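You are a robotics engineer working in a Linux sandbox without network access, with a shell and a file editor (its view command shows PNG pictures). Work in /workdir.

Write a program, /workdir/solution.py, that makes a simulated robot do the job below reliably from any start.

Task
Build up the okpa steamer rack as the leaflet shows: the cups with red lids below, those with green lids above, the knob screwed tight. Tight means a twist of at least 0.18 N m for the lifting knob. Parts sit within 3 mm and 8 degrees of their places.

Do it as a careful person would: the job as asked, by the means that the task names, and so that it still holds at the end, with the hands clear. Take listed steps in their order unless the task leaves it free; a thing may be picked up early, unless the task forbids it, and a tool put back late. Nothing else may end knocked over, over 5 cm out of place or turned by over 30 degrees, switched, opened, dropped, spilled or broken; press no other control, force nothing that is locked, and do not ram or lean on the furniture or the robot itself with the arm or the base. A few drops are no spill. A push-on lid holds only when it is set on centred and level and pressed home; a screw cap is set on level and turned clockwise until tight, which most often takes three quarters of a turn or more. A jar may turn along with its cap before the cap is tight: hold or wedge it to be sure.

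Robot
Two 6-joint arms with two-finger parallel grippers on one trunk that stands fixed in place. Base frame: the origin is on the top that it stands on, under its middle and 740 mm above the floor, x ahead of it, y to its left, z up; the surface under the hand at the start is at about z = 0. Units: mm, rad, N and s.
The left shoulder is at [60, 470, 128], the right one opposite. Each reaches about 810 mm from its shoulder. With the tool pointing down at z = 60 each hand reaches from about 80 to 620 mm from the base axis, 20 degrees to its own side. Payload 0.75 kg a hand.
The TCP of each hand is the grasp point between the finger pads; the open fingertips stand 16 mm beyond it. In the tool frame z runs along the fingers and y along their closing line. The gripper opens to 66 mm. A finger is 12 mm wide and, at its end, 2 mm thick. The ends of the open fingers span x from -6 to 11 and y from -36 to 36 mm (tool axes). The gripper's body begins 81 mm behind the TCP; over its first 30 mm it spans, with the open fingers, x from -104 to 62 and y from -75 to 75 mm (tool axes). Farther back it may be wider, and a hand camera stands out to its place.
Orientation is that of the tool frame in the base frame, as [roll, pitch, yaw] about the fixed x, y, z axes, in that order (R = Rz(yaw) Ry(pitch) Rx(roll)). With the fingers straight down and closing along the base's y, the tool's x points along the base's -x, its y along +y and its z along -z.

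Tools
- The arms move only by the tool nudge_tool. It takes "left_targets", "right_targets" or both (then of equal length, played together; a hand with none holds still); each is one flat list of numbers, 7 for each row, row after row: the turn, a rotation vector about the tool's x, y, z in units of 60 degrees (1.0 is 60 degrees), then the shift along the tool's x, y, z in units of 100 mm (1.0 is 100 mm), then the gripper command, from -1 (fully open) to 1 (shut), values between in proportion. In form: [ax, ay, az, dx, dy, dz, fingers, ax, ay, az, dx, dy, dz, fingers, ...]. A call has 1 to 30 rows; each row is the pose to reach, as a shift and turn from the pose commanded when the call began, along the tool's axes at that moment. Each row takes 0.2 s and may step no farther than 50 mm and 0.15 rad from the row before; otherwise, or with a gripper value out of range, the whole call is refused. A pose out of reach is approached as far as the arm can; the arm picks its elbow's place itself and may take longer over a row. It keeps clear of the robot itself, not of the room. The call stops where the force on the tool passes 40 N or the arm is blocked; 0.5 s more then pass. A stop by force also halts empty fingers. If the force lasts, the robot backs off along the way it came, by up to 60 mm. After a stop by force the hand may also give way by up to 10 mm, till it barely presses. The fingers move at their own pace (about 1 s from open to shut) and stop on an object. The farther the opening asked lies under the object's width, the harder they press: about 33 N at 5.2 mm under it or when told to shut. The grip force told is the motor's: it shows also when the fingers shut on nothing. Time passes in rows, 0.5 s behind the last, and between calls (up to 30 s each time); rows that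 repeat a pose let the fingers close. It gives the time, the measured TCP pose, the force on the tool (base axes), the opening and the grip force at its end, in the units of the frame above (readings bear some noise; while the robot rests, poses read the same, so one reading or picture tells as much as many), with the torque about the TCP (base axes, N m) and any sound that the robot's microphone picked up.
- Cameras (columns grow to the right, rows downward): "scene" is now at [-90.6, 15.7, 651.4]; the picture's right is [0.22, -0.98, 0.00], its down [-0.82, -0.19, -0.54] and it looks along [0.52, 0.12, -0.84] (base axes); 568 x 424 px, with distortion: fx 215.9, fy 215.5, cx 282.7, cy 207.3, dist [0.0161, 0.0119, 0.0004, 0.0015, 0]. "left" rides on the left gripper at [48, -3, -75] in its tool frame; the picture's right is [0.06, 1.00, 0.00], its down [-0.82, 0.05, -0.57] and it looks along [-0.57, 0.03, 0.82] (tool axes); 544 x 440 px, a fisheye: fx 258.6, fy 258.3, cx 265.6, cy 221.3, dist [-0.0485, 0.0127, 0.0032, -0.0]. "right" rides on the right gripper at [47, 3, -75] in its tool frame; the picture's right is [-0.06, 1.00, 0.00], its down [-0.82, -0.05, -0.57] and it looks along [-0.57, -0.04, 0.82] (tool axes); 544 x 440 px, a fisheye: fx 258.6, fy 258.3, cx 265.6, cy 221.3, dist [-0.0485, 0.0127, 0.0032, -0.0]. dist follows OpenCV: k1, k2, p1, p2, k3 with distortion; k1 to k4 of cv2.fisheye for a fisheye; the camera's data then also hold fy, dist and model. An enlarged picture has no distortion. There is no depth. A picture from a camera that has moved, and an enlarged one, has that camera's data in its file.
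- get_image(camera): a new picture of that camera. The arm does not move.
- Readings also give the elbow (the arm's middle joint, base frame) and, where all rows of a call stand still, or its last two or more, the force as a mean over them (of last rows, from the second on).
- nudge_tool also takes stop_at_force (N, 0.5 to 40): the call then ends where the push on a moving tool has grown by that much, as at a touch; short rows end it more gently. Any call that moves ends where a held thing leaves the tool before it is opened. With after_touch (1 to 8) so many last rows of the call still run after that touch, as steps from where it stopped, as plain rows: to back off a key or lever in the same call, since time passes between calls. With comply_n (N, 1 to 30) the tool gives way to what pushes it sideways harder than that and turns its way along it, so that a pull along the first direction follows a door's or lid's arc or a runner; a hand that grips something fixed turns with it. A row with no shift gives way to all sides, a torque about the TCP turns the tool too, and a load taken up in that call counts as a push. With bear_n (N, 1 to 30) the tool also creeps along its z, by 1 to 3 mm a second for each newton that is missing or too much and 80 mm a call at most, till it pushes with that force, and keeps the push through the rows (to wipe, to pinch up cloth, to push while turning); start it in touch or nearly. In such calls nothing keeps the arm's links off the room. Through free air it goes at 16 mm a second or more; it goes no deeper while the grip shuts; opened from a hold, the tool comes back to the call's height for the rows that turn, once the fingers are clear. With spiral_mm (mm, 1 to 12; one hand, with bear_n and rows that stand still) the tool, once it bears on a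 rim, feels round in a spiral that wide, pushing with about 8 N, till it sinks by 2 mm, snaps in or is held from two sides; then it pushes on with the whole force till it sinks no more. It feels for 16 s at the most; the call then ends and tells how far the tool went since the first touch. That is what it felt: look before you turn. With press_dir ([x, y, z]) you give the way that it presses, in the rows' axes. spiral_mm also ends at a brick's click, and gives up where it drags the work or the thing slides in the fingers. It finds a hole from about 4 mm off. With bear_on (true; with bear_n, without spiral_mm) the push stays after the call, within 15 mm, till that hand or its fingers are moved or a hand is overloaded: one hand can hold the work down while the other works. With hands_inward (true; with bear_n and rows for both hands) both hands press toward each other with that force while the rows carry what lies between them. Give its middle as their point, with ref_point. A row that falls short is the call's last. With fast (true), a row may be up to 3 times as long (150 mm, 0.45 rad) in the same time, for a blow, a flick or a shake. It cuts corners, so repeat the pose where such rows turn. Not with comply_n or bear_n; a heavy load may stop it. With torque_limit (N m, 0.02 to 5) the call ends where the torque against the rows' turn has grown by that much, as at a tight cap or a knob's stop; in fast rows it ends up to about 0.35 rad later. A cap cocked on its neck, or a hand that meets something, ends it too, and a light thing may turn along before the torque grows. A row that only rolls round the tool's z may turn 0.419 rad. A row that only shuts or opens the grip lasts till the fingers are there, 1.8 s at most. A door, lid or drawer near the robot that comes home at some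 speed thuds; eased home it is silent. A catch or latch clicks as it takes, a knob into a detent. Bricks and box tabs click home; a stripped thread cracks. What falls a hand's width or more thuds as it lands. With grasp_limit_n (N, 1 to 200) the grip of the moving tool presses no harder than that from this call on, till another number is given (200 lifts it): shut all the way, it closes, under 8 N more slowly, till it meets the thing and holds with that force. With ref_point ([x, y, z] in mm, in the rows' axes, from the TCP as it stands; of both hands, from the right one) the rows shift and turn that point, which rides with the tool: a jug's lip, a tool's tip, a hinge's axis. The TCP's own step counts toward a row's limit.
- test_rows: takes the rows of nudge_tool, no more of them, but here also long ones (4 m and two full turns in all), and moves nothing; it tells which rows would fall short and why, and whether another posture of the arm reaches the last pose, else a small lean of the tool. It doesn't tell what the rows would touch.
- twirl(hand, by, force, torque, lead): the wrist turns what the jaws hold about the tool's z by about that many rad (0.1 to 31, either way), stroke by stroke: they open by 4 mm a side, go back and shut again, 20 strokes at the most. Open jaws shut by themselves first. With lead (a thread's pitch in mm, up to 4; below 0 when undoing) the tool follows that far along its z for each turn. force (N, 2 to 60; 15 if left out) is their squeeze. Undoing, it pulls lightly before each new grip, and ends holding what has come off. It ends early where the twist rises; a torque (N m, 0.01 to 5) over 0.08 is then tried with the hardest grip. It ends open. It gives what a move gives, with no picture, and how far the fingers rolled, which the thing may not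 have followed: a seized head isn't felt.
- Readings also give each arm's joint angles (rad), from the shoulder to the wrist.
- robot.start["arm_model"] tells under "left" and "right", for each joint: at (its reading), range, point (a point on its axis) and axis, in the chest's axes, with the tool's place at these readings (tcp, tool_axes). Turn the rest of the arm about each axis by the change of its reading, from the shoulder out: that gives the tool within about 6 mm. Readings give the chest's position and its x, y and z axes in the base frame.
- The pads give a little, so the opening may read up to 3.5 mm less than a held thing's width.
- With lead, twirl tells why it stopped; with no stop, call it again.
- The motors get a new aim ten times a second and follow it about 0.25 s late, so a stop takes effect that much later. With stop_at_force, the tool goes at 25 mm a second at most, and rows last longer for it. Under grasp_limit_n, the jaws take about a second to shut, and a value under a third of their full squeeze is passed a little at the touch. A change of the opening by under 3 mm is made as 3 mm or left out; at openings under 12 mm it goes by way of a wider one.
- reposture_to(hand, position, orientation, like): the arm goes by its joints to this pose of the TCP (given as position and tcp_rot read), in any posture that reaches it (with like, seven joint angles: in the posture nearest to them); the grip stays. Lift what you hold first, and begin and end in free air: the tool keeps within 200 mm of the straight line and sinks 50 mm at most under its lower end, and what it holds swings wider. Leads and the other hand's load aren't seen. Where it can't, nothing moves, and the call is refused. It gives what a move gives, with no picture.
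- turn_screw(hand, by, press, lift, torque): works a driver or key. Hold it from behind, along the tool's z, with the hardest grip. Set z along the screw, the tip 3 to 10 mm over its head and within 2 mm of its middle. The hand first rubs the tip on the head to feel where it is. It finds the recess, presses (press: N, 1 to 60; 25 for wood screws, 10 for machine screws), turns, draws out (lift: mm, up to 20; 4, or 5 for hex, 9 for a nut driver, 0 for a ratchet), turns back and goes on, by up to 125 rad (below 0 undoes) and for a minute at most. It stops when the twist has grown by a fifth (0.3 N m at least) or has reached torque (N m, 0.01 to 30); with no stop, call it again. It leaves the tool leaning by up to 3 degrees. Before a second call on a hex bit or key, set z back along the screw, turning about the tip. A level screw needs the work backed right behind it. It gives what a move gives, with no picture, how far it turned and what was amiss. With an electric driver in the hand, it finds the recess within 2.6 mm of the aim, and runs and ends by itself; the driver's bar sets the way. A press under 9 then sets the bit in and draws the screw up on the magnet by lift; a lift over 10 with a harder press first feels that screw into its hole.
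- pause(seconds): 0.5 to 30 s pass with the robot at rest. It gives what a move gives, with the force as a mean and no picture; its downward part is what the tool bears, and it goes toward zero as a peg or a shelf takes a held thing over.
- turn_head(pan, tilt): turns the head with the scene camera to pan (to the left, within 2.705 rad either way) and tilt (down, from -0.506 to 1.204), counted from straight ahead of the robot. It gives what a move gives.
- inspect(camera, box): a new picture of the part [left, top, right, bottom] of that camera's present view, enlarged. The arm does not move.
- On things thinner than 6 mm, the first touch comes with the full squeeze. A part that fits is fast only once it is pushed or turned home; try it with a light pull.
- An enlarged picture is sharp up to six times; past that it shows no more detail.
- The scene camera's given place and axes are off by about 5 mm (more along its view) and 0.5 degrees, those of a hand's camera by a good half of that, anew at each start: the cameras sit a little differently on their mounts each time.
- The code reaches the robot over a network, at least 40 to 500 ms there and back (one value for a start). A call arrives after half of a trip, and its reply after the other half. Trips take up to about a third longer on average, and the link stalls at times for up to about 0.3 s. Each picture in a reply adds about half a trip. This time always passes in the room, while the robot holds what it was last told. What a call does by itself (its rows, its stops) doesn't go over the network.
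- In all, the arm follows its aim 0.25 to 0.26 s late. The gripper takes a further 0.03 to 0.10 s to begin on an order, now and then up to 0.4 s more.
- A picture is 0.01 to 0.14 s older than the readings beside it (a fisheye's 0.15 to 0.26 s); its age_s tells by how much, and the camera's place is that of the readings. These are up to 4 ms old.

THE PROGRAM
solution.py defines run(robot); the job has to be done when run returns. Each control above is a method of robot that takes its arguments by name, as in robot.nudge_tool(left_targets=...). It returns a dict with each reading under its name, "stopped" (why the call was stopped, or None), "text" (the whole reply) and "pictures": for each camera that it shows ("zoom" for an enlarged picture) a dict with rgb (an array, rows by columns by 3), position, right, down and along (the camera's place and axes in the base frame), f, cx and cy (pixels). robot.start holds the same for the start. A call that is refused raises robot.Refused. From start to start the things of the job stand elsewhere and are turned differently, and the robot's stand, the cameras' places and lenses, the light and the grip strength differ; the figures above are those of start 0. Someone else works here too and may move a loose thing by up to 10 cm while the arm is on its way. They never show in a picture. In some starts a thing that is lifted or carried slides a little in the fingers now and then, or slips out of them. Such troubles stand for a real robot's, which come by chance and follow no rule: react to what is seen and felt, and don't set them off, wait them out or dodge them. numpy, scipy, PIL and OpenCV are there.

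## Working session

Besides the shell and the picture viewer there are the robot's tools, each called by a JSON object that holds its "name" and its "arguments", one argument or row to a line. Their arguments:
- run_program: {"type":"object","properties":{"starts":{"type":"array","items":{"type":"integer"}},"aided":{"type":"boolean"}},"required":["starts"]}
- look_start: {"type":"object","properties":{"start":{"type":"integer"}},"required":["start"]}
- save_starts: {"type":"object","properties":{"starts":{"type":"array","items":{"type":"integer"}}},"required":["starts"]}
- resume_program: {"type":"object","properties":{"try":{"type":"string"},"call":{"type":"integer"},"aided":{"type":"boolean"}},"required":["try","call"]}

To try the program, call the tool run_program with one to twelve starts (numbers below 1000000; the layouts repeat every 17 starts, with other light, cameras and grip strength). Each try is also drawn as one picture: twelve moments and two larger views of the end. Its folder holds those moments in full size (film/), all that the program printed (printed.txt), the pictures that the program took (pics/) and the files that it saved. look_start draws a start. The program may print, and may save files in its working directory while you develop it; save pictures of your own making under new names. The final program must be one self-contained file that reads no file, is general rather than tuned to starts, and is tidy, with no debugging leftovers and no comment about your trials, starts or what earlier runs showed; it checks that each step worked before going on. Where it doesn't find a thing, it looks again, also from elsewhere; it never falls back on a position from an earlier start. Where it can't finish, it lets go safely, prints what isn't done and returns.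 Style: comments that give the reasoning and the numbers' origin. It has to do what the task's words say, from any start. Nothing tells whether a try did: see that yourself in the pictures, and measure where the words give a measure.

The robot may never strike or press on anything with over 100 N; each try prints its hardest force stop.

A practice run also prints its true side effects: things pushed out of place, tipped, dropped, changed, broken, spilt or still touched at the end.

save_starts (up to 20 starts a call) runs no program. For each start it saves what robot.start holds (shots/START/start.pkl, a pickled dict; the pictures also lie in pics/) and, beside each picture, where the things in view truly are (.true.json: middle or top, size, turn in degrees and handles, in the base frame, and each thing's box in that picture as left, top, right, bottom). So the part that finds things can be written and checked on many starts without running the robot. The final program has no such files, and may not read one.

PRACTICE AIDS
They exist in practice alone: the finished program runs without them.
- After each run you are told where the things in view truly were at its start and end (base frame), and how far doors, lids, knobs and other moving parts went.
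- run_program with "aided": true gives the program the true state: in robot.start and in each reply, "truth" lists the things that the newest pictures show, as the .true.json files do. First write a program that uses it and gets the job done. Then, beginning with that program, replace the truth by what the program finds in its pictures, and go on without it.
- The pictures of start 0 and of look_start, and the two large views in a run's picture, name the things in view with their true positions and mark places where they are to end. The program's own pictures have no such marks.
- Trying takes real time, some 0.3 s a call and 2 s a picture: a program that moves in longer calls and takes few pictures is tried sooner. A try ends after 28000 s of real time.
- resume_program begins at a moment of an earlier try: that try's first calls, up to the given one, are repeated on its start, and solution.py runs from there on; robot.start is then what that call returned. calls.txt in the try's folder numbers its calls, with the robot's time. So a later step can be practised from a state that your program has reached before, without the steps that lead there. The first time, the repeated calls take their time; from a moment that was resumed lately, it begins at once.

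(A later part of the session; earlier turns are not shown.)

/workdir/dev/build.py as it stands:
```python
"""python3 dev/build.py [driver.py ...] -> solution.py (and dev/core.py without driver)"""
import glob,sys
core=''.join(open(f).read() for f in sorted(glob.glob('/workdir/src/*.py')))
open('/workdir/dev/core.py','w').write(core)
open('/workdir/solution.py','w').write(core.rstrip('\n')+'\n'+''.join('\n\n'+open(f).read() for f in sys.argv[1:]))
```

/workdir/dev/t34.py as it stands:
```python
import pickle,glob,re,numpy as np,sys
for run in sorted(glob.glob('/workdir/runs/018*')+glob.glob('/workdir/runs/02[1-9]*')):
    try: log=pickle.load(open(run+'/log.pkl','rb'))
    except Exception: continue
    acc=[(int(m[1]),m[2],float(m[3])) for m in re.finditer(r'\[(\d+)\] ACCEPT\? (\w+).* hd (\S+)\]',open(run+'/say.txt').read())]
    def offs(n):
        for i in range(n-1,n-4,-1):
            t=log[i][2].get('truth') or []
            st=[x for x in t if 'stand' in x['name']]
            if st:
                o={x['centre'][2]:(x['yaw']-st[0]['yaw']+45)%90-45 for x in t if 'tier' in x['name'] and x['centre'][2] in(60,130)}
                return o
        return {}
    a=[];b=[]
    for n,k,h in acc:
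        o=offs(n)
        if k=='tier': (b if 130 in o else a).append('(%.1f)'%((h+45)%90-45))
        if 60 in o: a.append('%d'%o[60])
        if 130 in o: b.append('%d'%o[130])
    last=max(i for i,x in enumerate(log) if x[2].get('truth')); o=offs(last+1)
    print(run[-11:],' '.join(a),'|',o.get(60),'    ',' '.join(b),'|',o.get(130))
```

{"name": "run_program", "arguments": {
  "starts": [80,98,65,66,67,77,69],
  "aided": true
}}

```text
start 80: the program ran to its end; ended at 985 s after 586 calls; force stops 0; side effects: none; picture: runs/024_start80/film.png
truly, at the start (base frame, mm): steamer stand middle [271.0, 96.0, 80.0], turned 176.0 degrees; steamer tier middle [396.0, 396.0, 24.0], turned 93.0 degrees; red okpa cup middle [204.0, 465.0, 35.0], turned 103.0 degrees; red okpa cup middle [20.0, -296.0, 26.0], turned 34.0 degrees; red okpa cup middle [66.0, 237.0, 26.0], turned 124.0 degrees; red okpa cup middle [444.0, -90.0, 25.0], turned -176.0 degrees; steamer tier middle [485.0, -334.0, 24.0], turned 95.0 degrees; green okpa cup middle [261.0, -363.0, 35.0], turned 149.0 degrees; green okpa cup middle [238.0, 379.0, 35.0], turned 130.0 degrees; green okpa cup middle [258.0, -262.0, 35.0], turned -175.0 degrees; green okpa cup middle [482.0, -22.0, 26.0], turned -22.0 degrees; spacer sleeve middle [325.0, 266.0, 29.0], turned 6.0 degrees; lifting knob middle [499.0, 116.0, 14.0], turned 27.0 degrees; yellow t-shirt middle [300.0, 644.0, 35.0], its own corners (two of the hem, then the upper outer ends) [[295.0, 563.0, 2.0], [277.0, 639.0, 1.0], [398.0, 660.0, 1.0], [227.0, 583.0, 3.0]], the middle of its top edge [353.0, 736.0, 2.0], 17% lying open; left cup board middle [360.0, 365.0, 5.0], turned -90.0 degrees; right cup board middle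 [354.0, -281.0, 5.0], turned -91.0 degrees
truly, at the end (base frame, mm): steamer stand middle [272.0, 96.0, 80.0], turned 175.0 degrees; steamer tier middle [272.0, 96.0, 60.0], turned 87.0 degrees; red okpa cup middle [228.0, 57.0, 44.0], turned -102.0 degrees; red okpa cup middle [233.0, 141.0, 44.0], turned 151.0 degrees; red okpa cup middle [312.0, 53.0, 44.0], turned -149.0 degrees; steamer tier middle [273.0, 96.0, 130.0], turned 177.0 degrees; green okpa cup middle [312.0, 53.0, 114.0], turned 140.0 degrees; green okpa cup middle [233.0, 141.0, 114.0], turned 99.0 degrees; green okpa cup middle [316.0, 135.0, 114.0], turned -121.0 degrees; green okpa cup middle [228.0, 57.0, 114.0], turned 0.0 degrees; lifting knob middle [272.0, 96.0, 159.0], turned -21.0 degrees; left cup board middle [360.0, 365.0, 5.0], turned -90.0 degrees; yellow t-shirt middle [300.0, 644.0, 35.0], its own corners (two of the hem, then the upper outer ends) [[295.0, 563.0, 2.0], [277.0, 639.0, 1.0], [398.0, 660.0, 1.0], [227.0, 583.0, 3.0]], the middle of its top edge [353.0, 736.0, 2.0], 17% lying open; right cup board middle [354.0, -281.0, 5.0], turned -91.0 degrees
[586] The rack is built and its knob is tight.
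[586] real 2142 cpu 147

start 98: the program ran to its end; ended at 1107 s after 624 calls; force stops 0; side effects: none; picture: runs/024_start98/film.png
truly, at the start (base frame, mm): steamer stand middle [328.0, 171.0, 80.0], turned 166.0 degrees; steamer tier middle [418.0, 490.0, 24.0], turned -90.0 degrees; red okpa cup middle [152.0, 603.0, 25.0], turned 16.0 degrees; red okpa cup middle [238.0, -165.0, 35.0], turned 130.0 degrees; red okpa cup middle [275.0, 341.0, 35.0], turned -50.0 degrees; red okpa cup middle [334.0, 45.0, 25.0], turned -165.0 degrees; steamer tier middle [443.0, -248.0, 24.0], turned -59.0 degrees; green okpa cup middle [151.0, -266.0, 26.0], turned -146.0 degrees; green okpa cup middle [144.0, 312.0, 26.0], turned -174.0 degrees; green okpa cup middle [154.0, -16.0, 25.0], turned -117.0 degrees; green okpa cup middle [380.0, 328.0, 35.0], turned 93.0 degrees; spacer sleeve middle [490.0, 205.0, 20.0], turned -113.0 degrees; lifting knob middle [464.0, -53.0, 23.0], turned -39.0 degrees; right cup board middle [360.0, -150.0, 5.0], turned -90.0 degrees; steamer leaflet middle [640.0, 245.0, 133.0], turned -89.0 degrees; left cup board middle [360.0, 450.0, 5.0], turned -90.0 degrees
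truly, at the end (base frame, mm): steamer stand middle [329.0, 171.0, 80.0], turned 166.0 degrees; steamer tier middle [329.0, 171.0, 60.0], turned -104.0 degrees; red okpa cup middle [278.0, 140.0, 44.0], turned -151.0 degrees; red okpa cup middle [299.0, 221.0, 44.0], turned -68.0 degrees; red okpa cup middle [359.0, 119.0, 44.0], turned 147.0 degrees; steamer tier middle [329.0, 171.0, 130.0], turned 76.0 degrees; green okpa cup middle [359.0, 121.0, 114.0], turned 84.0 degrees; green okpa cup middle [279.0, 141.0, 114.0], turned 173.0 degrees; green okpa cup middle [380.0, 202.0, 114.0], turned -78.0 degrees; green okpa cup middle [298.0, 222.0, 114.0], turned 73.0 degrees; lifting knob middle [329.0, 171.0, 159.0], turned -47.0 degrees; left cup board middle [360.0, 450.0, 5.0], turned -90.0 degrees; yellow t-shirt middle [300.0, 744.0, 35.0], its own corners (two of the hem, then the upper outer ends) [[295.0, 663.0, 2.0], [277.0, 739.0, 1.0], [398.0, 761.0, 1.0], [227.0, 683.0, 3.0]], the middle of its top edge [352.0, 836.0, 2.0], 17% lying open; right cup board middle [360.0, -150.0, 5.0], turned -90.0 degrees; steamer leaflet middle [640.0, 245.0, 133.0], turned -89.0 degrees
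[624] The rack is built and its knob is tight.
[624] real 2347 cpu 152

start 65: the program ran to its end; ended at 937 s after 573 calls; force stops 0; side effects: none; picture: runs/024_start65/film.png
truly, at the start (base frame, mm): steamer stand middle [278.0, -51.0, 80.0], turned 86.0 degrees; steamer tier middle [479.0, 303.0, 24.0], turned -93.0 degrees; red okpa cup middle [51.0, 294.0, 26.0], turned -108.0 degrees; red okpa cup middle [273.0, -316.0, 35.0], turned -118.0 degrees; red okpa cup middle [130.0, 148.0, 26.0], turned 23.0 degrees; red okpa cup middle [469.0, -228.0, 35.0], turned -173.0 degrees; steamer tier middle [494.0, -395.0, 24.0], turned 88.0 degrees; green okpa cup middle [233.0, -442.0, 35.0], turned 88.0 degrees; green okpa cup middle [274.0, 382.0, 35.0], turned -11.0 degrees; green okpa cup middle [126.0, -212.0, 26.0], turned -110.0 degrees; green okpa cup middle [366.0, 112.0, 35.0], turned 40.0 degrees; spacer sleeve middle [460.0, 75.0, 13.0], turned -2.0 degrees; lifting knob middle [466.0, -56.0, 14.0], turned 9.0 degrees; yellow t-shirt middle [300.0, 544.0, 35.0], its own corners (two of the hem, then the upper outer ends) [[295.0, 463.0, 2.0], [277.0, 539.0, 1.0], [398.0, 561.0, 1.0], [227.0, 483.0, 3.0]], the middle of its top edge [352.0, 636.0, 2.0], 17% lying open; right cup board middle [358.0, -343.0, 5.0], turned -92.0 degrees; left cup board middle [360.0, 250.0, 5.0], turned -90.0 degrees
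truly, at the end (base frame, mm): steamer stand middle [279.0, -49.0, 80.0], turned 86.0 degrees; steamer tier middle [280.0, -49.0, 130.0], turned 176.0 degrees; red okpa cup middle [324.0, -10.0, 44.0], turned -5.0 degrees; red okpa cup middle [235.0, -89.0, 44.0], turned -70.0 degrees; red okpa cup middle [241.0, -6.0, 44.0], turned 39.0 degrees; red okpa cup middle [318.0, -94.0, 44.0], turned -150.0 degrees; steamer tier middle [279.0, -49.0, 60.0], turned 176.0 degrees; green okpa cup middle [319.0, -93.0, 114.0], turned 147.0 degrees; green okpa cup middle [325.0, -10.0, 114.0], turned 25.0 degrees; green okpa cup middle [236.0, -88.0, 114.0], turned -92.0 degrees; green okpa cup middle [241.0, -4.0, 114.0], turned 32.0 degrees; lifting knob middle [279.0, -49.0, 159.0], turned 4.0 degrees; yellow t-shirt middle [300.0, 544.0, 35.0], its own corners (two of the hem, then the upper outer ends) [[295.0, 463.0, 2.0], [277.0, 539.0, 1.0], [398.0, 561.0, 1.0], [227.0, 483.0, 3.0]], the middle of its top edge [352.0, 636.0, 2.0], 17% lying open; right cup board middle [358.0, -343.0, 5.0], turned -92.0 degrees; left cup board middle [360.0, 250.0, 5.0], turned -90.0 degrees
[573] The rack is built and its knob is tight.
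[573] real 2088 cpu 141

start 66: the program ran to its end; ended at 764 s after 559 calls; force stops 0; side effects: none; picture: runs/024_start66/film.png
truly, at the start (base frame, mm): steamer stand middle [307.0, 40.0, 80.0], turned 86.0 degrees; steamer tier middle [448.0, 381.0, 24.0], turned 175.0 degrees; red okpa cup middle [101.0, 221.0, 26.0], turned 45.0 degrees; red okpa cup middle [238.0, -245.0, 35.0], turned 128.0 degrees; red okpa cup middle [268.0, 343.0, 35.0], turned -140.0 degrees; red okpa cup middle [475.0, 61.0, 26.0], turned -18.0 degrees; steamer tier middle [485.0, -301.0, 24.0], turned -65.0 degrees; green okpa cup middle [264.0, -350.0, 35.0], turned 124.0 degrees; green okpa cup middle [158.0, 351.0, 26.0], turned -103.0 degrees; green okpa cup middle [242.0, -157.0, 35.0], turned 168.0 degrees; green okpa cup middle [404.0, 163.0, 25.0], turned 180.0 degrees; spacer sleeve middle [472.0, 138.0, 20.0], turned 141.0 degrees; lifting knob middle [488.0, -38.0, 14.0], turned -126.0 degrees; right cup board middle [361.0, -235.0, 5.0], turned -92.0 degrees; steamer leaflet middle [640.0, 50.0, 133.0], turned -90.0 degrees; left cup board middle [360.0, 350.0, 5.0], turned -90.0 degrees
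truly, at the end (base frame, mm): steamer stand middle [308.0, 40.0, 80.0], turned 86.0 degrees; steamer tier middle [308.0, 40.0, 130.0], turned 86.0 degrees; red okpa cup middle [269.0, 85.0, 44.0], turned 67.0 degrees; red okpa cup middle [345.0, -5.0, 44.0], turned 99.0 degrees; red okpa cup middle [263.0, 1.0, 44.0], turned -167.0 degrees; steamer tier middle [308.0, 39.0, 60.0], turned -4.0 degrees; green okpa cup middle [347.0, -5.0, 114.0], turned 77.0 degrees; green okpa cup middle [270.0, 85.0, 114.0], turned -117.0 degrees; green okpa cup middle [264.0, 1.0, 114.0], turned 179.0 degrees; green okpa cup middle [353.0, 78.0, 114.0], turned 4.0 degrees; lifting knob middle [308.0, 40.0, 159.0], turned -140.0 degrees; yellow t-shirt middle [300.0, 644.0, 35.0], its own corners (two of the hem, then the upper outer ends) [[295.0, 563.0, 2.0], [277.0, 639.0, 1.0], [398.0, 660.0, 1.0], [227.0, 583.0, 3.0]], the middle of its top edge [353.0, 736.0, 2.0], 17% lying open; left cup board middle [360.0, 350.0, 5.0], turned -90.0 degrees; right cup board middle [361.0, -235.0, 5.0], turned -92.0 degrees
[559] The rack is built and its knob is tight.
[559] real 1851 cpu 142

start 67: the program ran to its end; ended at 1003 s after 632 calls; force stops 0; side effects: none; picture: runs/024_start67/film.png
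truly, at the start (base frame, mm): steamer stand middle [325.0, 7.0, 80.0], turned -91.0 degrees; steamer tier middle [424.0, 384.0, 24.0], turned -89.0 degrees; red okpa cup middle [53.0, 252.0, 26.0], turned -119.0 degrees; red okpa cup middle [241.0, -267.0, 35.0], turned 131.0 degrees; red okpa cup middle [139.0, 303.0, 26.0], turned -3.0 degrees; red okpa cup middle [478.0, 33.0, 26.0], turned 95.0 degrees; steamer tier middle [445.0, -346.0, 24.0], turned 161.0 degrees; green okpa cup middle [206.0, -361.0, 35.0], turned -124.0 degrees; green okpa cup middle [236.0, 214.0, 35.0], turned 153.0 degrees; green okpa cup middle [114.0, -113.0, 26.0], turned -82.0 degrees; green okpa cup middle [398.0, 183.0, 30.0], turned -105.0 degrees; spacer sleeve middle [370.0, 258.0, 29.0], turned 133.0 degrees; lifting knob middle [494.0, -44.0, 14.0], turned -124.0 degrees; right cup board middle [363.0, -251.0, 5.0], turned -89.0 degrees; steamer leaflet middle [640.0, 50.0, 133.0], turned -90.0 degrees; left cup board middle [366.0, 344.0, 5.0], turned -89.0 degrees
truly, at the end (base frame, mm): steamer stand middle [329.0, 7.0, 80.0], turned -92.0 degrees; steamer tier middle [328.0, 7.0, 130.0], turned 178.0 degrees; red okpa cup middle [289.0, 50.0, 44.0], turned -126.0 degrees; red okpa cup middle [287.0, -34.0, 44.0], turned 171.0 degrees; red okpa cup middle [370.0, -35.0, 44.0], turned -4.0 degrees; steamer tier middle [329.0, 7.0, 60.0], turned 179.0 degrees; green okpa cup middle [367.0, -36.0, 114.0], turned -156.0 degrees; green okpa cup middle [289.0, 49.0, 114.0], turned 145.0 degrees; green okpa cup middle [286.0, -33.0, 114.0], turned -102.0 degrees; green okpa cup middle [372.0, 47.0, 114.0], turned -106.0 degrees; lifting knob middle [329.0, 7.0, 159.0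], turned -56.0 degrees; left cup board middle [366.0, 344.0, 5.0], turned -89.0 degrees; yellow t-shirt middle [300.0, 644.0, 35.0], its own corners (two of the hem, then the upper outer ends) [[295.0, 563.0, 2.0], [277.0, 639.0, 1.0], [398.0, 661.0, 1.0], [227.0, 583.0, 3.0]], the middle of its top edge [352.0, 736.0, 2.0], 17% lying open; right cup board middle [363.0, -251.0, 5.0], turned -89.0 degrees
[632] The rack is built and its knob is tight.
[632] real 2290 cpu 152

start 77: the program ran to its end; ended at 1176 s after 618 calls; force stops 0; side effects: none; picture: runs/024_start77/film.png
truly, at the start (base frame, mm): steamer stand middle [269.0, 69.0, 80.0], turned 27.0 degrees; steamer tier middle [504.0, 416.0, 24.0], turned 2.0 degrees; red okpa cup middle [273.0, 478.0, 35.0], turned 149.0 degrees; red okpa cup middle [231.0, -259.0, 35.0], turned 129.0 degrees; red okpa cup middle [170.0, 246.0, 26.0], turned 46.0 degrees; red okpa cup middle [348.0, -65.0, 25.0], turned 179.0 degrees; steamer tier middle [419.0, -391.0, 24.0], turned 95.0 degrees; green okpa cup middle [230.0, -347.0, 35.0], turned 89.0 degrees; green okpa cup middle [81.0, 299.0, 26.0], turned -96.0 degrees; green okpa cup middle [233.0, -135.0, 35.0], turned 164.0 degrees; green okpa cup middle [329.0, 248.0, 35.0], turned -149.0 degrees; spacer sleeve middle [466.0, -19.0, 20.0], turned 60.0 degrees; lifting knob middle [498.0, -116.0, 23.0], turned 149.0 degrees; right cup board middle [353.0, -245.0, 5.0], turned -91.0 degrees; steamer leaflet middle [641.0, 76.0, 133.0], turned -91.0 degrees; left cup board middle [363.0, 352.0, 5.0], turned -89.0 degrees
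truly, at the end (base frame, mm): steamer stand middle [272.0, 67.0, 80.0], turned 26.0 degrees; steamer tier middle [272.0, 67.0, 130.0], turned -65.0 degrees; red okpa cup middle [328.0, 47.0, 44.0], turned 101.0 degrees; red okpa cup middle [216.0, 87.0, 44.0], turned 50.0 degrees; red okpa cup middle [253.0, 11.0, 44.0], turned 109.0 degrees; steamer tier middle [272.0, 67.0, 60.0], turned -155.0 degrees; green okpa cup middle [327.0, 47.0, 114.0], turned 67.0 degrees; green okpa cup middle [217.0, 87.0, 114.0], turned -77.0 degrees; green okpa cup middle [252.0, 11.0, 114.0], turned 168.0 degrees; green okpa cup middle [291.0, 122.0, 114.0], turned -171.0 degrees; lifting knob middle [272.0, 67.0, 159.0], turned 163.0 degrees; left cup board middle [363.0, 352.0, 5.0], turned -89.0 degrees; yellow t-shirt middle [300.0, 644.0, 35.0], its own corners (two of the hem, then the upper outer ends) [[295.0, 563.0, 2.0], [277.0, 639.0, 1.0], [398.0, 661.0, 1.0], [227.0, 583.0, 3.0]], the middle of its top edge [352.0, 736.0, 2.0], 17% lying open; right cup board middle [353.0, -245.0, 5.0], turned -91.0 degrees
[582] Looking again: the knob, the rack or the grip gave way before the twist was reached.
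[618] The rack is built and its knob is tight.
[618] real 2618 cpu 154

start 69: the program ran to its end; ended at 819 s after 545 calls; force stops 0; side effects: none; picture: runs/024_start69/film.png
truly, at the start (base frame, mm): steamer stand middle [336.0, 68.0, 80.0], turned -82.0 degrees; steamer tier middle [414.0, 421.0, 24.0], turned 89.0 degrees; red okpa cup middle [87.0, 333.0, 26.0], turned -81.0 degrees; red okpa cup middle [248.0, -199.0, 35.0], turned 171.0 degrees; red okpa cup middle [115.0, 219.0, 26.0], turned 32.0 degrees; red okpa cup middle [488.0, -35.0, 26.0], turned -78.0 degrees; steamer tier middle [414.0, -372.0, 24.0], turned -175.0 degrees; green okpa cup middle [251.0, -337.0, 35.0], turned 130.0 degrees; green okpa cup middle [271.0, 356.0, 35.0], turned -178.0 degrees; green okpa cup middle [234.0, -110.0, 35.0], turned 26.0 degrees; green okpa cup middle [397.0, 226.0, 35.0], turned 85.0 degrees; spacer sleeve middle [475.0, 269.0, 29.0], turned -175.0 degrees; lifting knob middle [387.0, -163.0, 23.0], turned -96.0 degrees; yellow t-shirt middle [300.0, 644.0, 35.0], its own corners (two of the hem, then the upper outer ends) [[295.0, 563.0, 2.0], [277.0, 639.0, 1.0], [398.0, 660.0, 1.0], [227.0, 583.0, 3.0]], the middle of its top edge [353.0, 736.0, 2.0], 17% lying open; right cup board middle [354.0, -251.0, 5.0], turned -90.0 degrees; left cup board middle [360.0, 350.0, 5.0], turned -90.0 degrees
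truly, at the end (base frame, mm): steamer stand middle [337.0, 66.0, 80.0], turned -82.0 degrees; steamer tier middle [337.0, 65.0, 60.0], turned 8.0 degrees; red okpa cup middle [372.0, 112.0, 44.0], turned 8.0 degrees; red okpa cup middle [301.0, 19.0, 44.0], turned 178.0 degrees; red okpa cup middle [290.0, 100.0, 44.0], turned 54.0 degrees; red okpa cup middle [384.0, 29.0, 44.0], turned -48.0 degrees; steamer tier middle [337.0, 65.0, 130.0], turned -172.0 degrees; green okpa cup middle [383.0, 30.0, 114.0], turned 124.0 degrees; green okpa cup middle [373.0, 113.0, 114.0], turned 153.0 degrees; green okpa cup middle [302.0, 18.0, 114.0], turned -6.0 degrees; green okpa cup middle [290.0, 100.0, 114.0], turned 57.0 degrees; lifting knob middle [337.0, 66.0, 159.0], turned 169.0 degrees; yellow t-shirt middle [300.0, 644.0, 35.0], its own corners (two of the hem, then the upper outer ends) [[295.0, 563.0, 2.0], [277.0, 639.0, 1.0], [398.0, 660.0, 1.0], [227.0, 583.0, 3.0]], the middle of its top edge [353.0, 736.0, 2.0], 17% lying open; left cup board middle [360.0, 350.0, 5.0], turned -90.0 degrees; right cup board middle [354.0, -251.0, 5.0], turned -90.0 degrees
[545] The rack is built and its knob is tight.
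[545] real 1942 cpu 137
```

```bash
cd /workdir; python3 dev/build.py; python3 dev/t34.py | grep 024; sed -i 's/023_\*/024_*/' dev/t37.py; PYTHONPATH=$PYTHONPATH:dev python3 dev/t37.py | sed -E 's/ +/ /g' | awk '{d=$11; s+=d*d; n++; e+=$9*$9} (d>0.8||d<-0.8||$9>1.1||$9<-1.1){print} END{print n,"rms d",sqrt(s/n),"rms end",sqrt(e/n)}'; echo; grep -n "roll\|PRINT\|knob [0-9]" runs/024_start77/say.txt | cut -c1-280 | tail -32
```

```text
024_start65 (-0.1) 0 0 0 1 0 0 0 0 0 0 0 -1 | 0.0      (0.0) 0 0 1 1 1 0 | 0.0
024_start66 (0.0) 0 0 0 0 0 0 0 0 0 0 0 0 | 0.0      (0.3) 0 0 0 0 0 0 | 0.0
024_start67 (-0.2) 1 0 4 1 1 1 1 1 1 1 1 1 | 1.0      (-2.8) -1 1 1 1 0 0 | 0.0
024_start69 (0.1) 1 0 0 0 0 0 0 0 0 0 0 0 | 0.0      (-0.1) 0 1 1 0 0 0 | 0.0
024_start77 (0.0) 0 0 0 0 0 0 0 0 0 0 0 0 | -1.0      (-0.2) 0 0 0 0 0 0 | -1.0
024_start80 (0.3) 0 0 0 0 1 1 1 1 1 1 1 1 | 2.0      (0.0) 1 0 0 1 1 1 | 2.0
024_start98 (0.2) 1 0 0 0 0 0 0 0 0 0 0 0 | 0.0      (0.0) 0 0 0 0 0 0 | 0.0
67 214 l lean 30 askew -0.5 -> 2.8 d 3.3 | open moves [ 0.69 -0.34 -0.76] F [-0.13 -0.85 2.2 ] -> [0.33 3.61 4.5 ] close.t -0.9 tip 3.7 up [-0. -1. 82.]
67 514 l lean 30 askew -0.4 -> 0.5 d 0.9 | open moves [ 0.75 -1.12 -0.41] F [ 1.58 -0.64 4.5 ] -> [ 0.91 -3.15 5.5 ] close.t -0.7 tip 2.2 up [ 1. -2. 84.]
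56 rms d 0.543303 rms end 0.552591

154:[492] look r drift [ 0.5 -0.7 -0.2] [-0. -0.  0.] | knob 0.97 by [-0.5  0.2  0.5] [-0.  0. -0.]
155:[495] look r drift [ 2.2 -1.4 -3.1] [-0. -0. -0.] | knob 0.94 by [-0.3  0.2  0.4] [-0.  -0.1  0. ]
170:[530] look r drift [-0.4 -0.5 -0.6] [ 0.1 -0.4 -0.2] | stand 0.93 by [-0.   0.  -0.1] [-0.  0. -0.] hd 27.2 askew -0.3 true 27 27 27 | knob 0.81 by [ 0.5  0.1 -0.9] [ 0.1 -0.1 -0.2]
171:[530] ACCEPT? knob 0.81 [[-0.4  0.2 -0.8] | tilt 0.11,0.03 hd -30.2]
172:[535] look l drift [ 0.6 -0.2 -0.4] [-0.  -0.1 -0. ] | stand 0.92 by [ 0. -0.  0.] [-0. -0.  0.] hd 27.3 askew -0.4 true 27 27 27 | knob 0.90 [[ -0.1   0.2 150.1] | tilt 0.00,-0.02 hd -30.3]
173:[538] look l drift [ 0.5  0.2 -0.5] [ 0.1 -0.  -0.1] | stand 0.89 by [ 0. -0.  0.] [ 0.  0. -0.] hd 27.3 askew -0.4 true 27 27 27 | knob 0.87 [[ -0.1   0.3 149.8] | tilt -0.00,-0.01 hd -30.2]
174:[543] roll 4.6 went 4.59 {'torque_limit': 0.12} False [[273.5  69.2 168.1] | tilt 0.16,-0.06 hd -11.9] 34.3 [1.2, 2.4, -0.2] [([270.0, 69.0, 80.0], 27.0), ([270.0, 69.0, 164.0], -75.0)]
175:[547] roll 4.6 went 4.59 {'torque_limit': 0.12} False [[273.7  68.7 167.2] | tilt 0.16,-0.06 hd -12.0] 33.7 [1.5, -1.1, -0.3] [([270.0, 69.0, 80.0], 27.0), ([270.0, 69.0, 164.0], 23.0)]
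176:[551] roll 4.6 went 4.59 {'torque_limit': 0.12} False [[273.5  69.1 166.7] | tilt 0.08,0.10 hd -11.7] 34.3 [0.8, 1.3, -0.4] [([270.0, 69.0, 80.0], 27.0), ([270.0, 69.0, 163.0], 123.0)]
177:[555] roll 4.6 went 4.59 {'torque_limit': 0.12} False [[273.5  69.1 166.1] | tilt 0.08,0.10 hd -12.0] 35.2 [0.8, 4.3, 0.3] [([270.0, 69.0, 80.0], 27.0), ([270.0, 69.0, 162.0], -139.0)]
178:[559] roll 4.6 went 4.60 {'torque_limit': 0.12} False [[273.7  68.6 165.8] | tilt 0.08,0.10 hd -12.5] 34.0 [4.0, -3.8, 2.6] [([270.0, 69.0, 80.0], 27.0), ([270.0, 69.0, 161.0], -42.0)]
179:[563] roll 4.6 went 4.59 {'torque_limit': 0.12} False [[273.7  68.6 164.3] | tilt 0.03,0.20 hd -11.7] 33.7 [-0.6, 4.6, -2.2] [([270.0, 68.0, 80.0], 27.0), ([270.0, 68.0, 161.0], 57.0)]
180:[567] roll 4.6 went 4.59 {'torque_limit': 0.12} False [[273.9  68.3 164.3] | tilt 0.08,0.10 hd -12.0] 33.7 [-0.3, 3.2, -1.2] [([270.0, 69.0, 80.0], 27.0), ([270.0, 69.0, 160.0], 164.0)]
181:[571] roll 4.6 went 4.59 {'torque_limit': 0.12} False [[272.1  68.8 164. ] | tilt -0.16,0.56 hd -12.1] 35.0 [0.3, 2.2, 0.4] [([270.0, 69.0, 80.0], 27.0), ([270.0, 69.0, 159.0], -96.0)]
182:[575] roll 4.6 went 1.39 {'torque_limit': 0.12} True [[269.5  69.  164. ] | tilt -0.69,0.73 hd 171.0] 34.5 [-1.2, 2.2, 0.6] [([270.0, 69.0, 80.0], 27.0), ([270.0, 69.0, 159.0], -179.0)]
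183:[577] look l drift [ 0.   0.6 -0.7] [ 0.1 -0.2  0.1] | stand 0.93 by [ 0.2 -1.   0.1] [ 0. -0. -0.] hd 27.2 askew -0.5 true 27 27 26 | knob 0.90 [[ -0.2   0.1 144.1] | tilt 0.01,-0.00 hd -30.3]
184:[580] roll 0.7 went 0.67 {'torque_limit': 0.35} False [[269.   72.9 164.1] | tilt -0.96,1.24 hd 132.8] 33.0 [-1.1, 3.6, 4.4] [([272.0, 67.0, 80.0], 25.0), ([272.0, 67.0, 159.0], 164.0)]
185:[582] PRINT Looking again: the knob, the rack or the grip gave way before the twist was reached.
187:[599] look l drift [ 0.9  0.2 -0.4] [-0. -0.  0.] | stand 0.93 by [-0.  0.  0.] [ 0.   0.  -0.1] hd 26.0 askew -0.7 true 25 25 25 | knob 0.91 [[ -0.1   0.3 144.3] | tilt 0.01,-0.02 hd -30.1]
188:[602] look l drift [ 1.   0.4 -0.1] [-0.  -0.1  0.1] | stand 0.90 by [-0.  -0.1  0.1] [-0.   0.  -0.1] hd 26.0 askew -0.7 true 25 25 25 | knob 0.88 [[ -0.2   0.3 143.8] | tilt 0.01,-0.02 hd -30.1]
189:[607] roll 4.6 went 0.07 {'torque_limit': 0.12} True [[272.6  64.9 168.3] | tilt -0.30,-0.29 hd -112.9] 34.9 [-0.1, -2.8, -0.8] [([272.0, 67.0, 80.0], 26.0), ([272.0, 67.0, 159.0], 164.0)]
190:[609] look l drift [-0.1  0.2 -1.3] [-0.  -0.2  0.6] | stand 0.93 by [ 0.2 -0.2  0.1] [-0. -0.  0.] hd 26.0 askew -0.6 true 26 25 25 | knob 0.87 [[ -0.4   0.1 143.7] | tilt 0.01,0.01 hd -30.1]
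191:[612] roll 0.7 went 0.28 {'torque_limit': 0.31999999999999995} True [[272.7  65.4 167.7] | tilt -0.42,-0.42 hd -128.6] 33.7 [-1.6, 4.1, -6.6] [([272.0, 67.0, 80.0], 26.0), ([272.0, 67.0, 159.0], 163.0)]
192:[618] PRINT The rack is built and its knob is tight.
193:[618] PRINT real 2618 cpu 154
```

```bash
cd /workdir && grep "askew" runs/024_start80/say.txt | sed -E 's/look (.) drift.*stand ([0-9.]+) by.* hd (-?[0-9.]+) askew/\1 \2 hd \3 askew/; s/\| (load|red cup|green cup|tier|sleeve|knob) ([0-9.]+).*/\1 \2/' | awk 'NR%2==0'; grep -h "roll 0.7" runs/02[234]*/say.txt | cut -c1-230
```

```text
[158] l 0.96 hd -4.1 askew 0.2 true -4 -4 load 1.00
[165] l 0.90 hd -4.1 askew 0.2 true -4 -4 red cup 1.00
[186] l 0.89 hd -4.1 askew 0.1 true -4 -4 load 0.99
[193] l 0.91 hd -4.2 askew 0.0 true -4 -4 red cup 1.00
[215] r 0.91 hd -4.0 askew -0.2 true -4 -4 load 1.00
[222] r 0.92 hd -3.8 askew -0.6 true -4 -4 red cup 1.00
[263] r 0.94 hd -3.7 askew -0.6 true -4 -4 load 0.98
[273] r 0.93 hd -3.7 askew -1.2 true -4 -5 load 0.88
[282] r 0.93 hd -3.6 askew 0.6 true -4 -3 red cup 0.93
[304] l 0.88 hd -3.5 askew 0.7 true -4 -3 load 0.98
[324] l 0.88 hd -3.4 askew 0.7 true -4 -3 sleeve 0.95
[346] r 0.88 hd -3.2 askew 0.3 true -4 -3 load 0.89
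[380] l 0.95 hd -3.0 askew -0.1 true -4 -3 -3 load 0.98
[386] l 0.92 hd -3.0 askew -0.1 true -4 -3 -3 load 0.97
[409] r 0.90 hd -3.3 askew -0.7 true -4 -3 -4 load 0.84
[415] r 0.87 hd -3.2 askew -0.7 true -4 -3 -4 load 0.80
[437] r 0.90 hd -3.2 askew -0.7 true -4 -3 -4 load 0.94
[443] r 0.93 hd -3.1 askew -1.0 true -4 -3 -4 load 0.84
[453] r 0.92 hd -3.1 askew -0.2 true -4 -3 -3 green cup 0.94
[495] l 0.93 hd -3.1 askew -0.2 true -4 -3 -3 load 1.00
[502] l 0.94 hd -3.2 askew 0.3 true -4 -3 -3 green cup 0.98
[523] l 0.95 hd -3.3 askew 0.3 true -4 -3 -3 load 0.87
[535] l 0.94 hd -3.3 askew 0.3 true -4 -3 -3 knob 0.85
[577] l 0.95 hd -3.5 askew 0.1 true -5 -3 -3 knob 0.91
[582] roll 0.7 went 0.11 {'torque_limit': 0.35} True [[338.9  64.1 160.6] | tilt -1.08,1.20 hd 171.6] 34.4 [-3.5, 6.4, -0.7] [([337.0, 67.0, 80.0], -83.0), ([337.0, 67.0, 159.0], 110.0)]
[781] roll 0.7 went 0.21 {'torque_limit': 0.35} True [[290.9  73.1 162.2] | tilt -0.80,-0.08 hd 148.3] 33.3 [-1.9, 4.3, 0.5] [([294.0, 74.0, 80.0], 3.0), ([294.0, 74.0, 159.0], 5.0)]
[547] roll 0.7 went 0.22 {'torque_limit': 0.35} True [[316.7 129.1 165.4] | tilt -0.38,0.25 hd 126.6] 34.2 [-1.7, 2.0, 0.0] [([312.0, 134.0, 80.0], 22.0), ([312.0, 134.0, 159.0], 64.0)]
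[581] roll 0.7 went 0.23 {'torque_limit': 0.35} True [[332.5  55.5 163.4] | tilt -0.51,0.25 hd 129.2] 33.8 [1.3, -2.0, 3.1] [([333.0, 49.0, 80.0], -91.0), ([333.0, 49.0, 159.0], 99.0)]
[572] roll 0.7 went 0.28 {'torque_limit': 0.35} True [[329.7  20.2 158.4] | tilt -0.41,0.40 hd 147.2] 33.1 [5.3, -10.2, 7.5] [([326.0, 19.0, 80.0], -105.0), ([326.0, 19.0, 159.0], -105.0)]
[651] roll 0.7 went 0.42 {'torque_limit': 0.35} True [[334.1 169.  160.6] | tilt -1.66,1.15 hd 160.1] 33.5 [0.1, 1.3, 0.2] [([330.0, 172.0, 80.0], 165.0), ([330.0, 172.0, 159.0], -54.0)]
[575] roll 0.7 went 0.20 {'torque_limit': 0.35} True [[262.   30.9 158.8] | tilt -1.12,1.24 hd 144.5] 33.4 [2.0, -3.2, 3.3] [([267.0, 23.0, 80.0], 4.0), ([267.0, 23.0, 159.0], 111.0)]
[584] roll 0.7 went 0.44 {'torque_limit': 0.35} True [[353.  -28.2 163.7] | tilt -0.43,-0.72 hd -102.6] 33.3 [2.1, 5.3, 2.9] [([346.0, -24.0, 80.0], 157.0), ([346.0, -24.0, 159.0], -136.0)]
[604] roll 0.7 went 0.19 {'torque_limit': 0.35} True [[339.5 127.4 163.8] | tilt -0.14,0.57 hd 172.2] 33.5 [-0.9, 2.5, -0.3] [([335.0, 126.0, 80.0], 104.0), ([335.0, 126.0, 159.0], 138.0)]
[563] roll 0.7 went 0.35 {'torque_limit': 0.35} True [[270.   66.3 164.2] | tilt -0.63,0.34 hd 150.8] 33.1 [-2.3, 3.6, 0.1] [([270.0, 67.0, 80.0], 27.0), ([270.0, 67.0, 159.0], 151.0)]
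[630] roll 0.7 went 0.33 {'torque_limit': 0.35} True [[272. -31. 163.] | tilt -0.47,-0.58 hd -82.2] 33.4 [2.0, 2.1, 2.5] [([275.0, -38.0, 80.0], 3.0), ([275.0, -38.0, 159.0], -154.0)]
[565] roll 0.7 went 0.18 {'torque_limit': 0.35} True [[289.9 147.1 164.6] | tilt -0.47,0.01 hd 160.1] 34.0 [0.3, -0.8, 2.7] [([292.0, 141.0, 80.0], -67.0), ([292.0, 141.0, 159.0], -49.0)]
[1133] roll 0.7 went 0.21 {'torque_limit': 0.35} True [[332.1 157.  163.5] | tilt -0.59,0.11 hd 168.9] 33.7 [-0.6, 0.5, 0.4] [([341.0, 151.0, 80.0], 89.0), ([341.0, 151.0, 159.0], -43.0)]
[567] roll 0.7 went 0.26 {'torque_limit': 0.35} True [[284.4 -58.7 161.6] | tilt -0.34,-0.67 hd -70.0] 33.5 [-1.0, -4.5, -0.3] [([279.0, -49.0, 80.0], 86.0), ([279.0, -49.0, 159.0], 4.0)]
[553] roll 0.7 went 0.40 {'torque_limit': 0.35} True [[298.7  36.3 162.6] | tilt -0.67,0.88 hd 146.0] 33.3 [1.6, -2.7, 2.2] [([308.0, 40.0, 80.0], 86.0), ([308.0, 40.0, 159.0], -140.0)]
[626] roll 0.7 went 0.39 {'torque_limit': 0.35} True [[329.2  16.1 160.8] | tilt -0.77,0.88 hd 122.3] 33.3 [7.6, -12.4, 10.9] [([329.0, 7.0, 80.0], -92.0), ([329.0, 7.0, 159.0], -56.0)]
[539] roll 0.7 went 0.40 {'torque_limit': 0.35} True [[341.5  62.8 162.4] | tilt -0.49,0.25 hd 95.4] 33.4 [0.5, 2.2, -0.1] [([337.0, 66.0, 80.0], -82.0), ([337.0, 66.0, 159.0], 169.0)]
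[580] roll 0.7 went 0.67 {'torque_limit': 0.35} False [[269.   72.9 164.1] | tilt -0.96,1.24 hd 132.8] 33.0 [-1.1, 3.6, 4.4] [([272.0, 67.0, 80.0], 25.0), ([272.0, 67.0, 159.0], 164.0)]
[612] roll 0.7 went 0.28 {'torque_limit': 0.31999999999999995} True [[272.7  65.4 167.7] | tilt -0.42,-0.42 hd -128.6] 33.7 [-1.6, 4.1, -6.6] [([272.0, 67.0, 80.0], 26.0), ([272.0, 67.0, 159.0], 163.0)]
[580] roll 0.7 went 0.33 {'torque_limit': 0.35} True [[273.1 106.  163.4] | tilt -0.86,0.37 hd 160.0] 33.3 [-0.3, 2.4, -0.6] [([272.0, 96.0, 80.0], 175.0), ([272.0, 96.0, 159.0], -21.0)]
[618] roll 0.7 went 0.34 {'torque_limit': 0.35} True [[328.8 167.8 166.7] | tilt -0.37,0.51 hd 167.7] 33.3 [0.5, 0.7, -0.9] [([329.0, 171.0, 80.0], 166.0), ([329.0, 171.0, 159.0], -47.0)]
```

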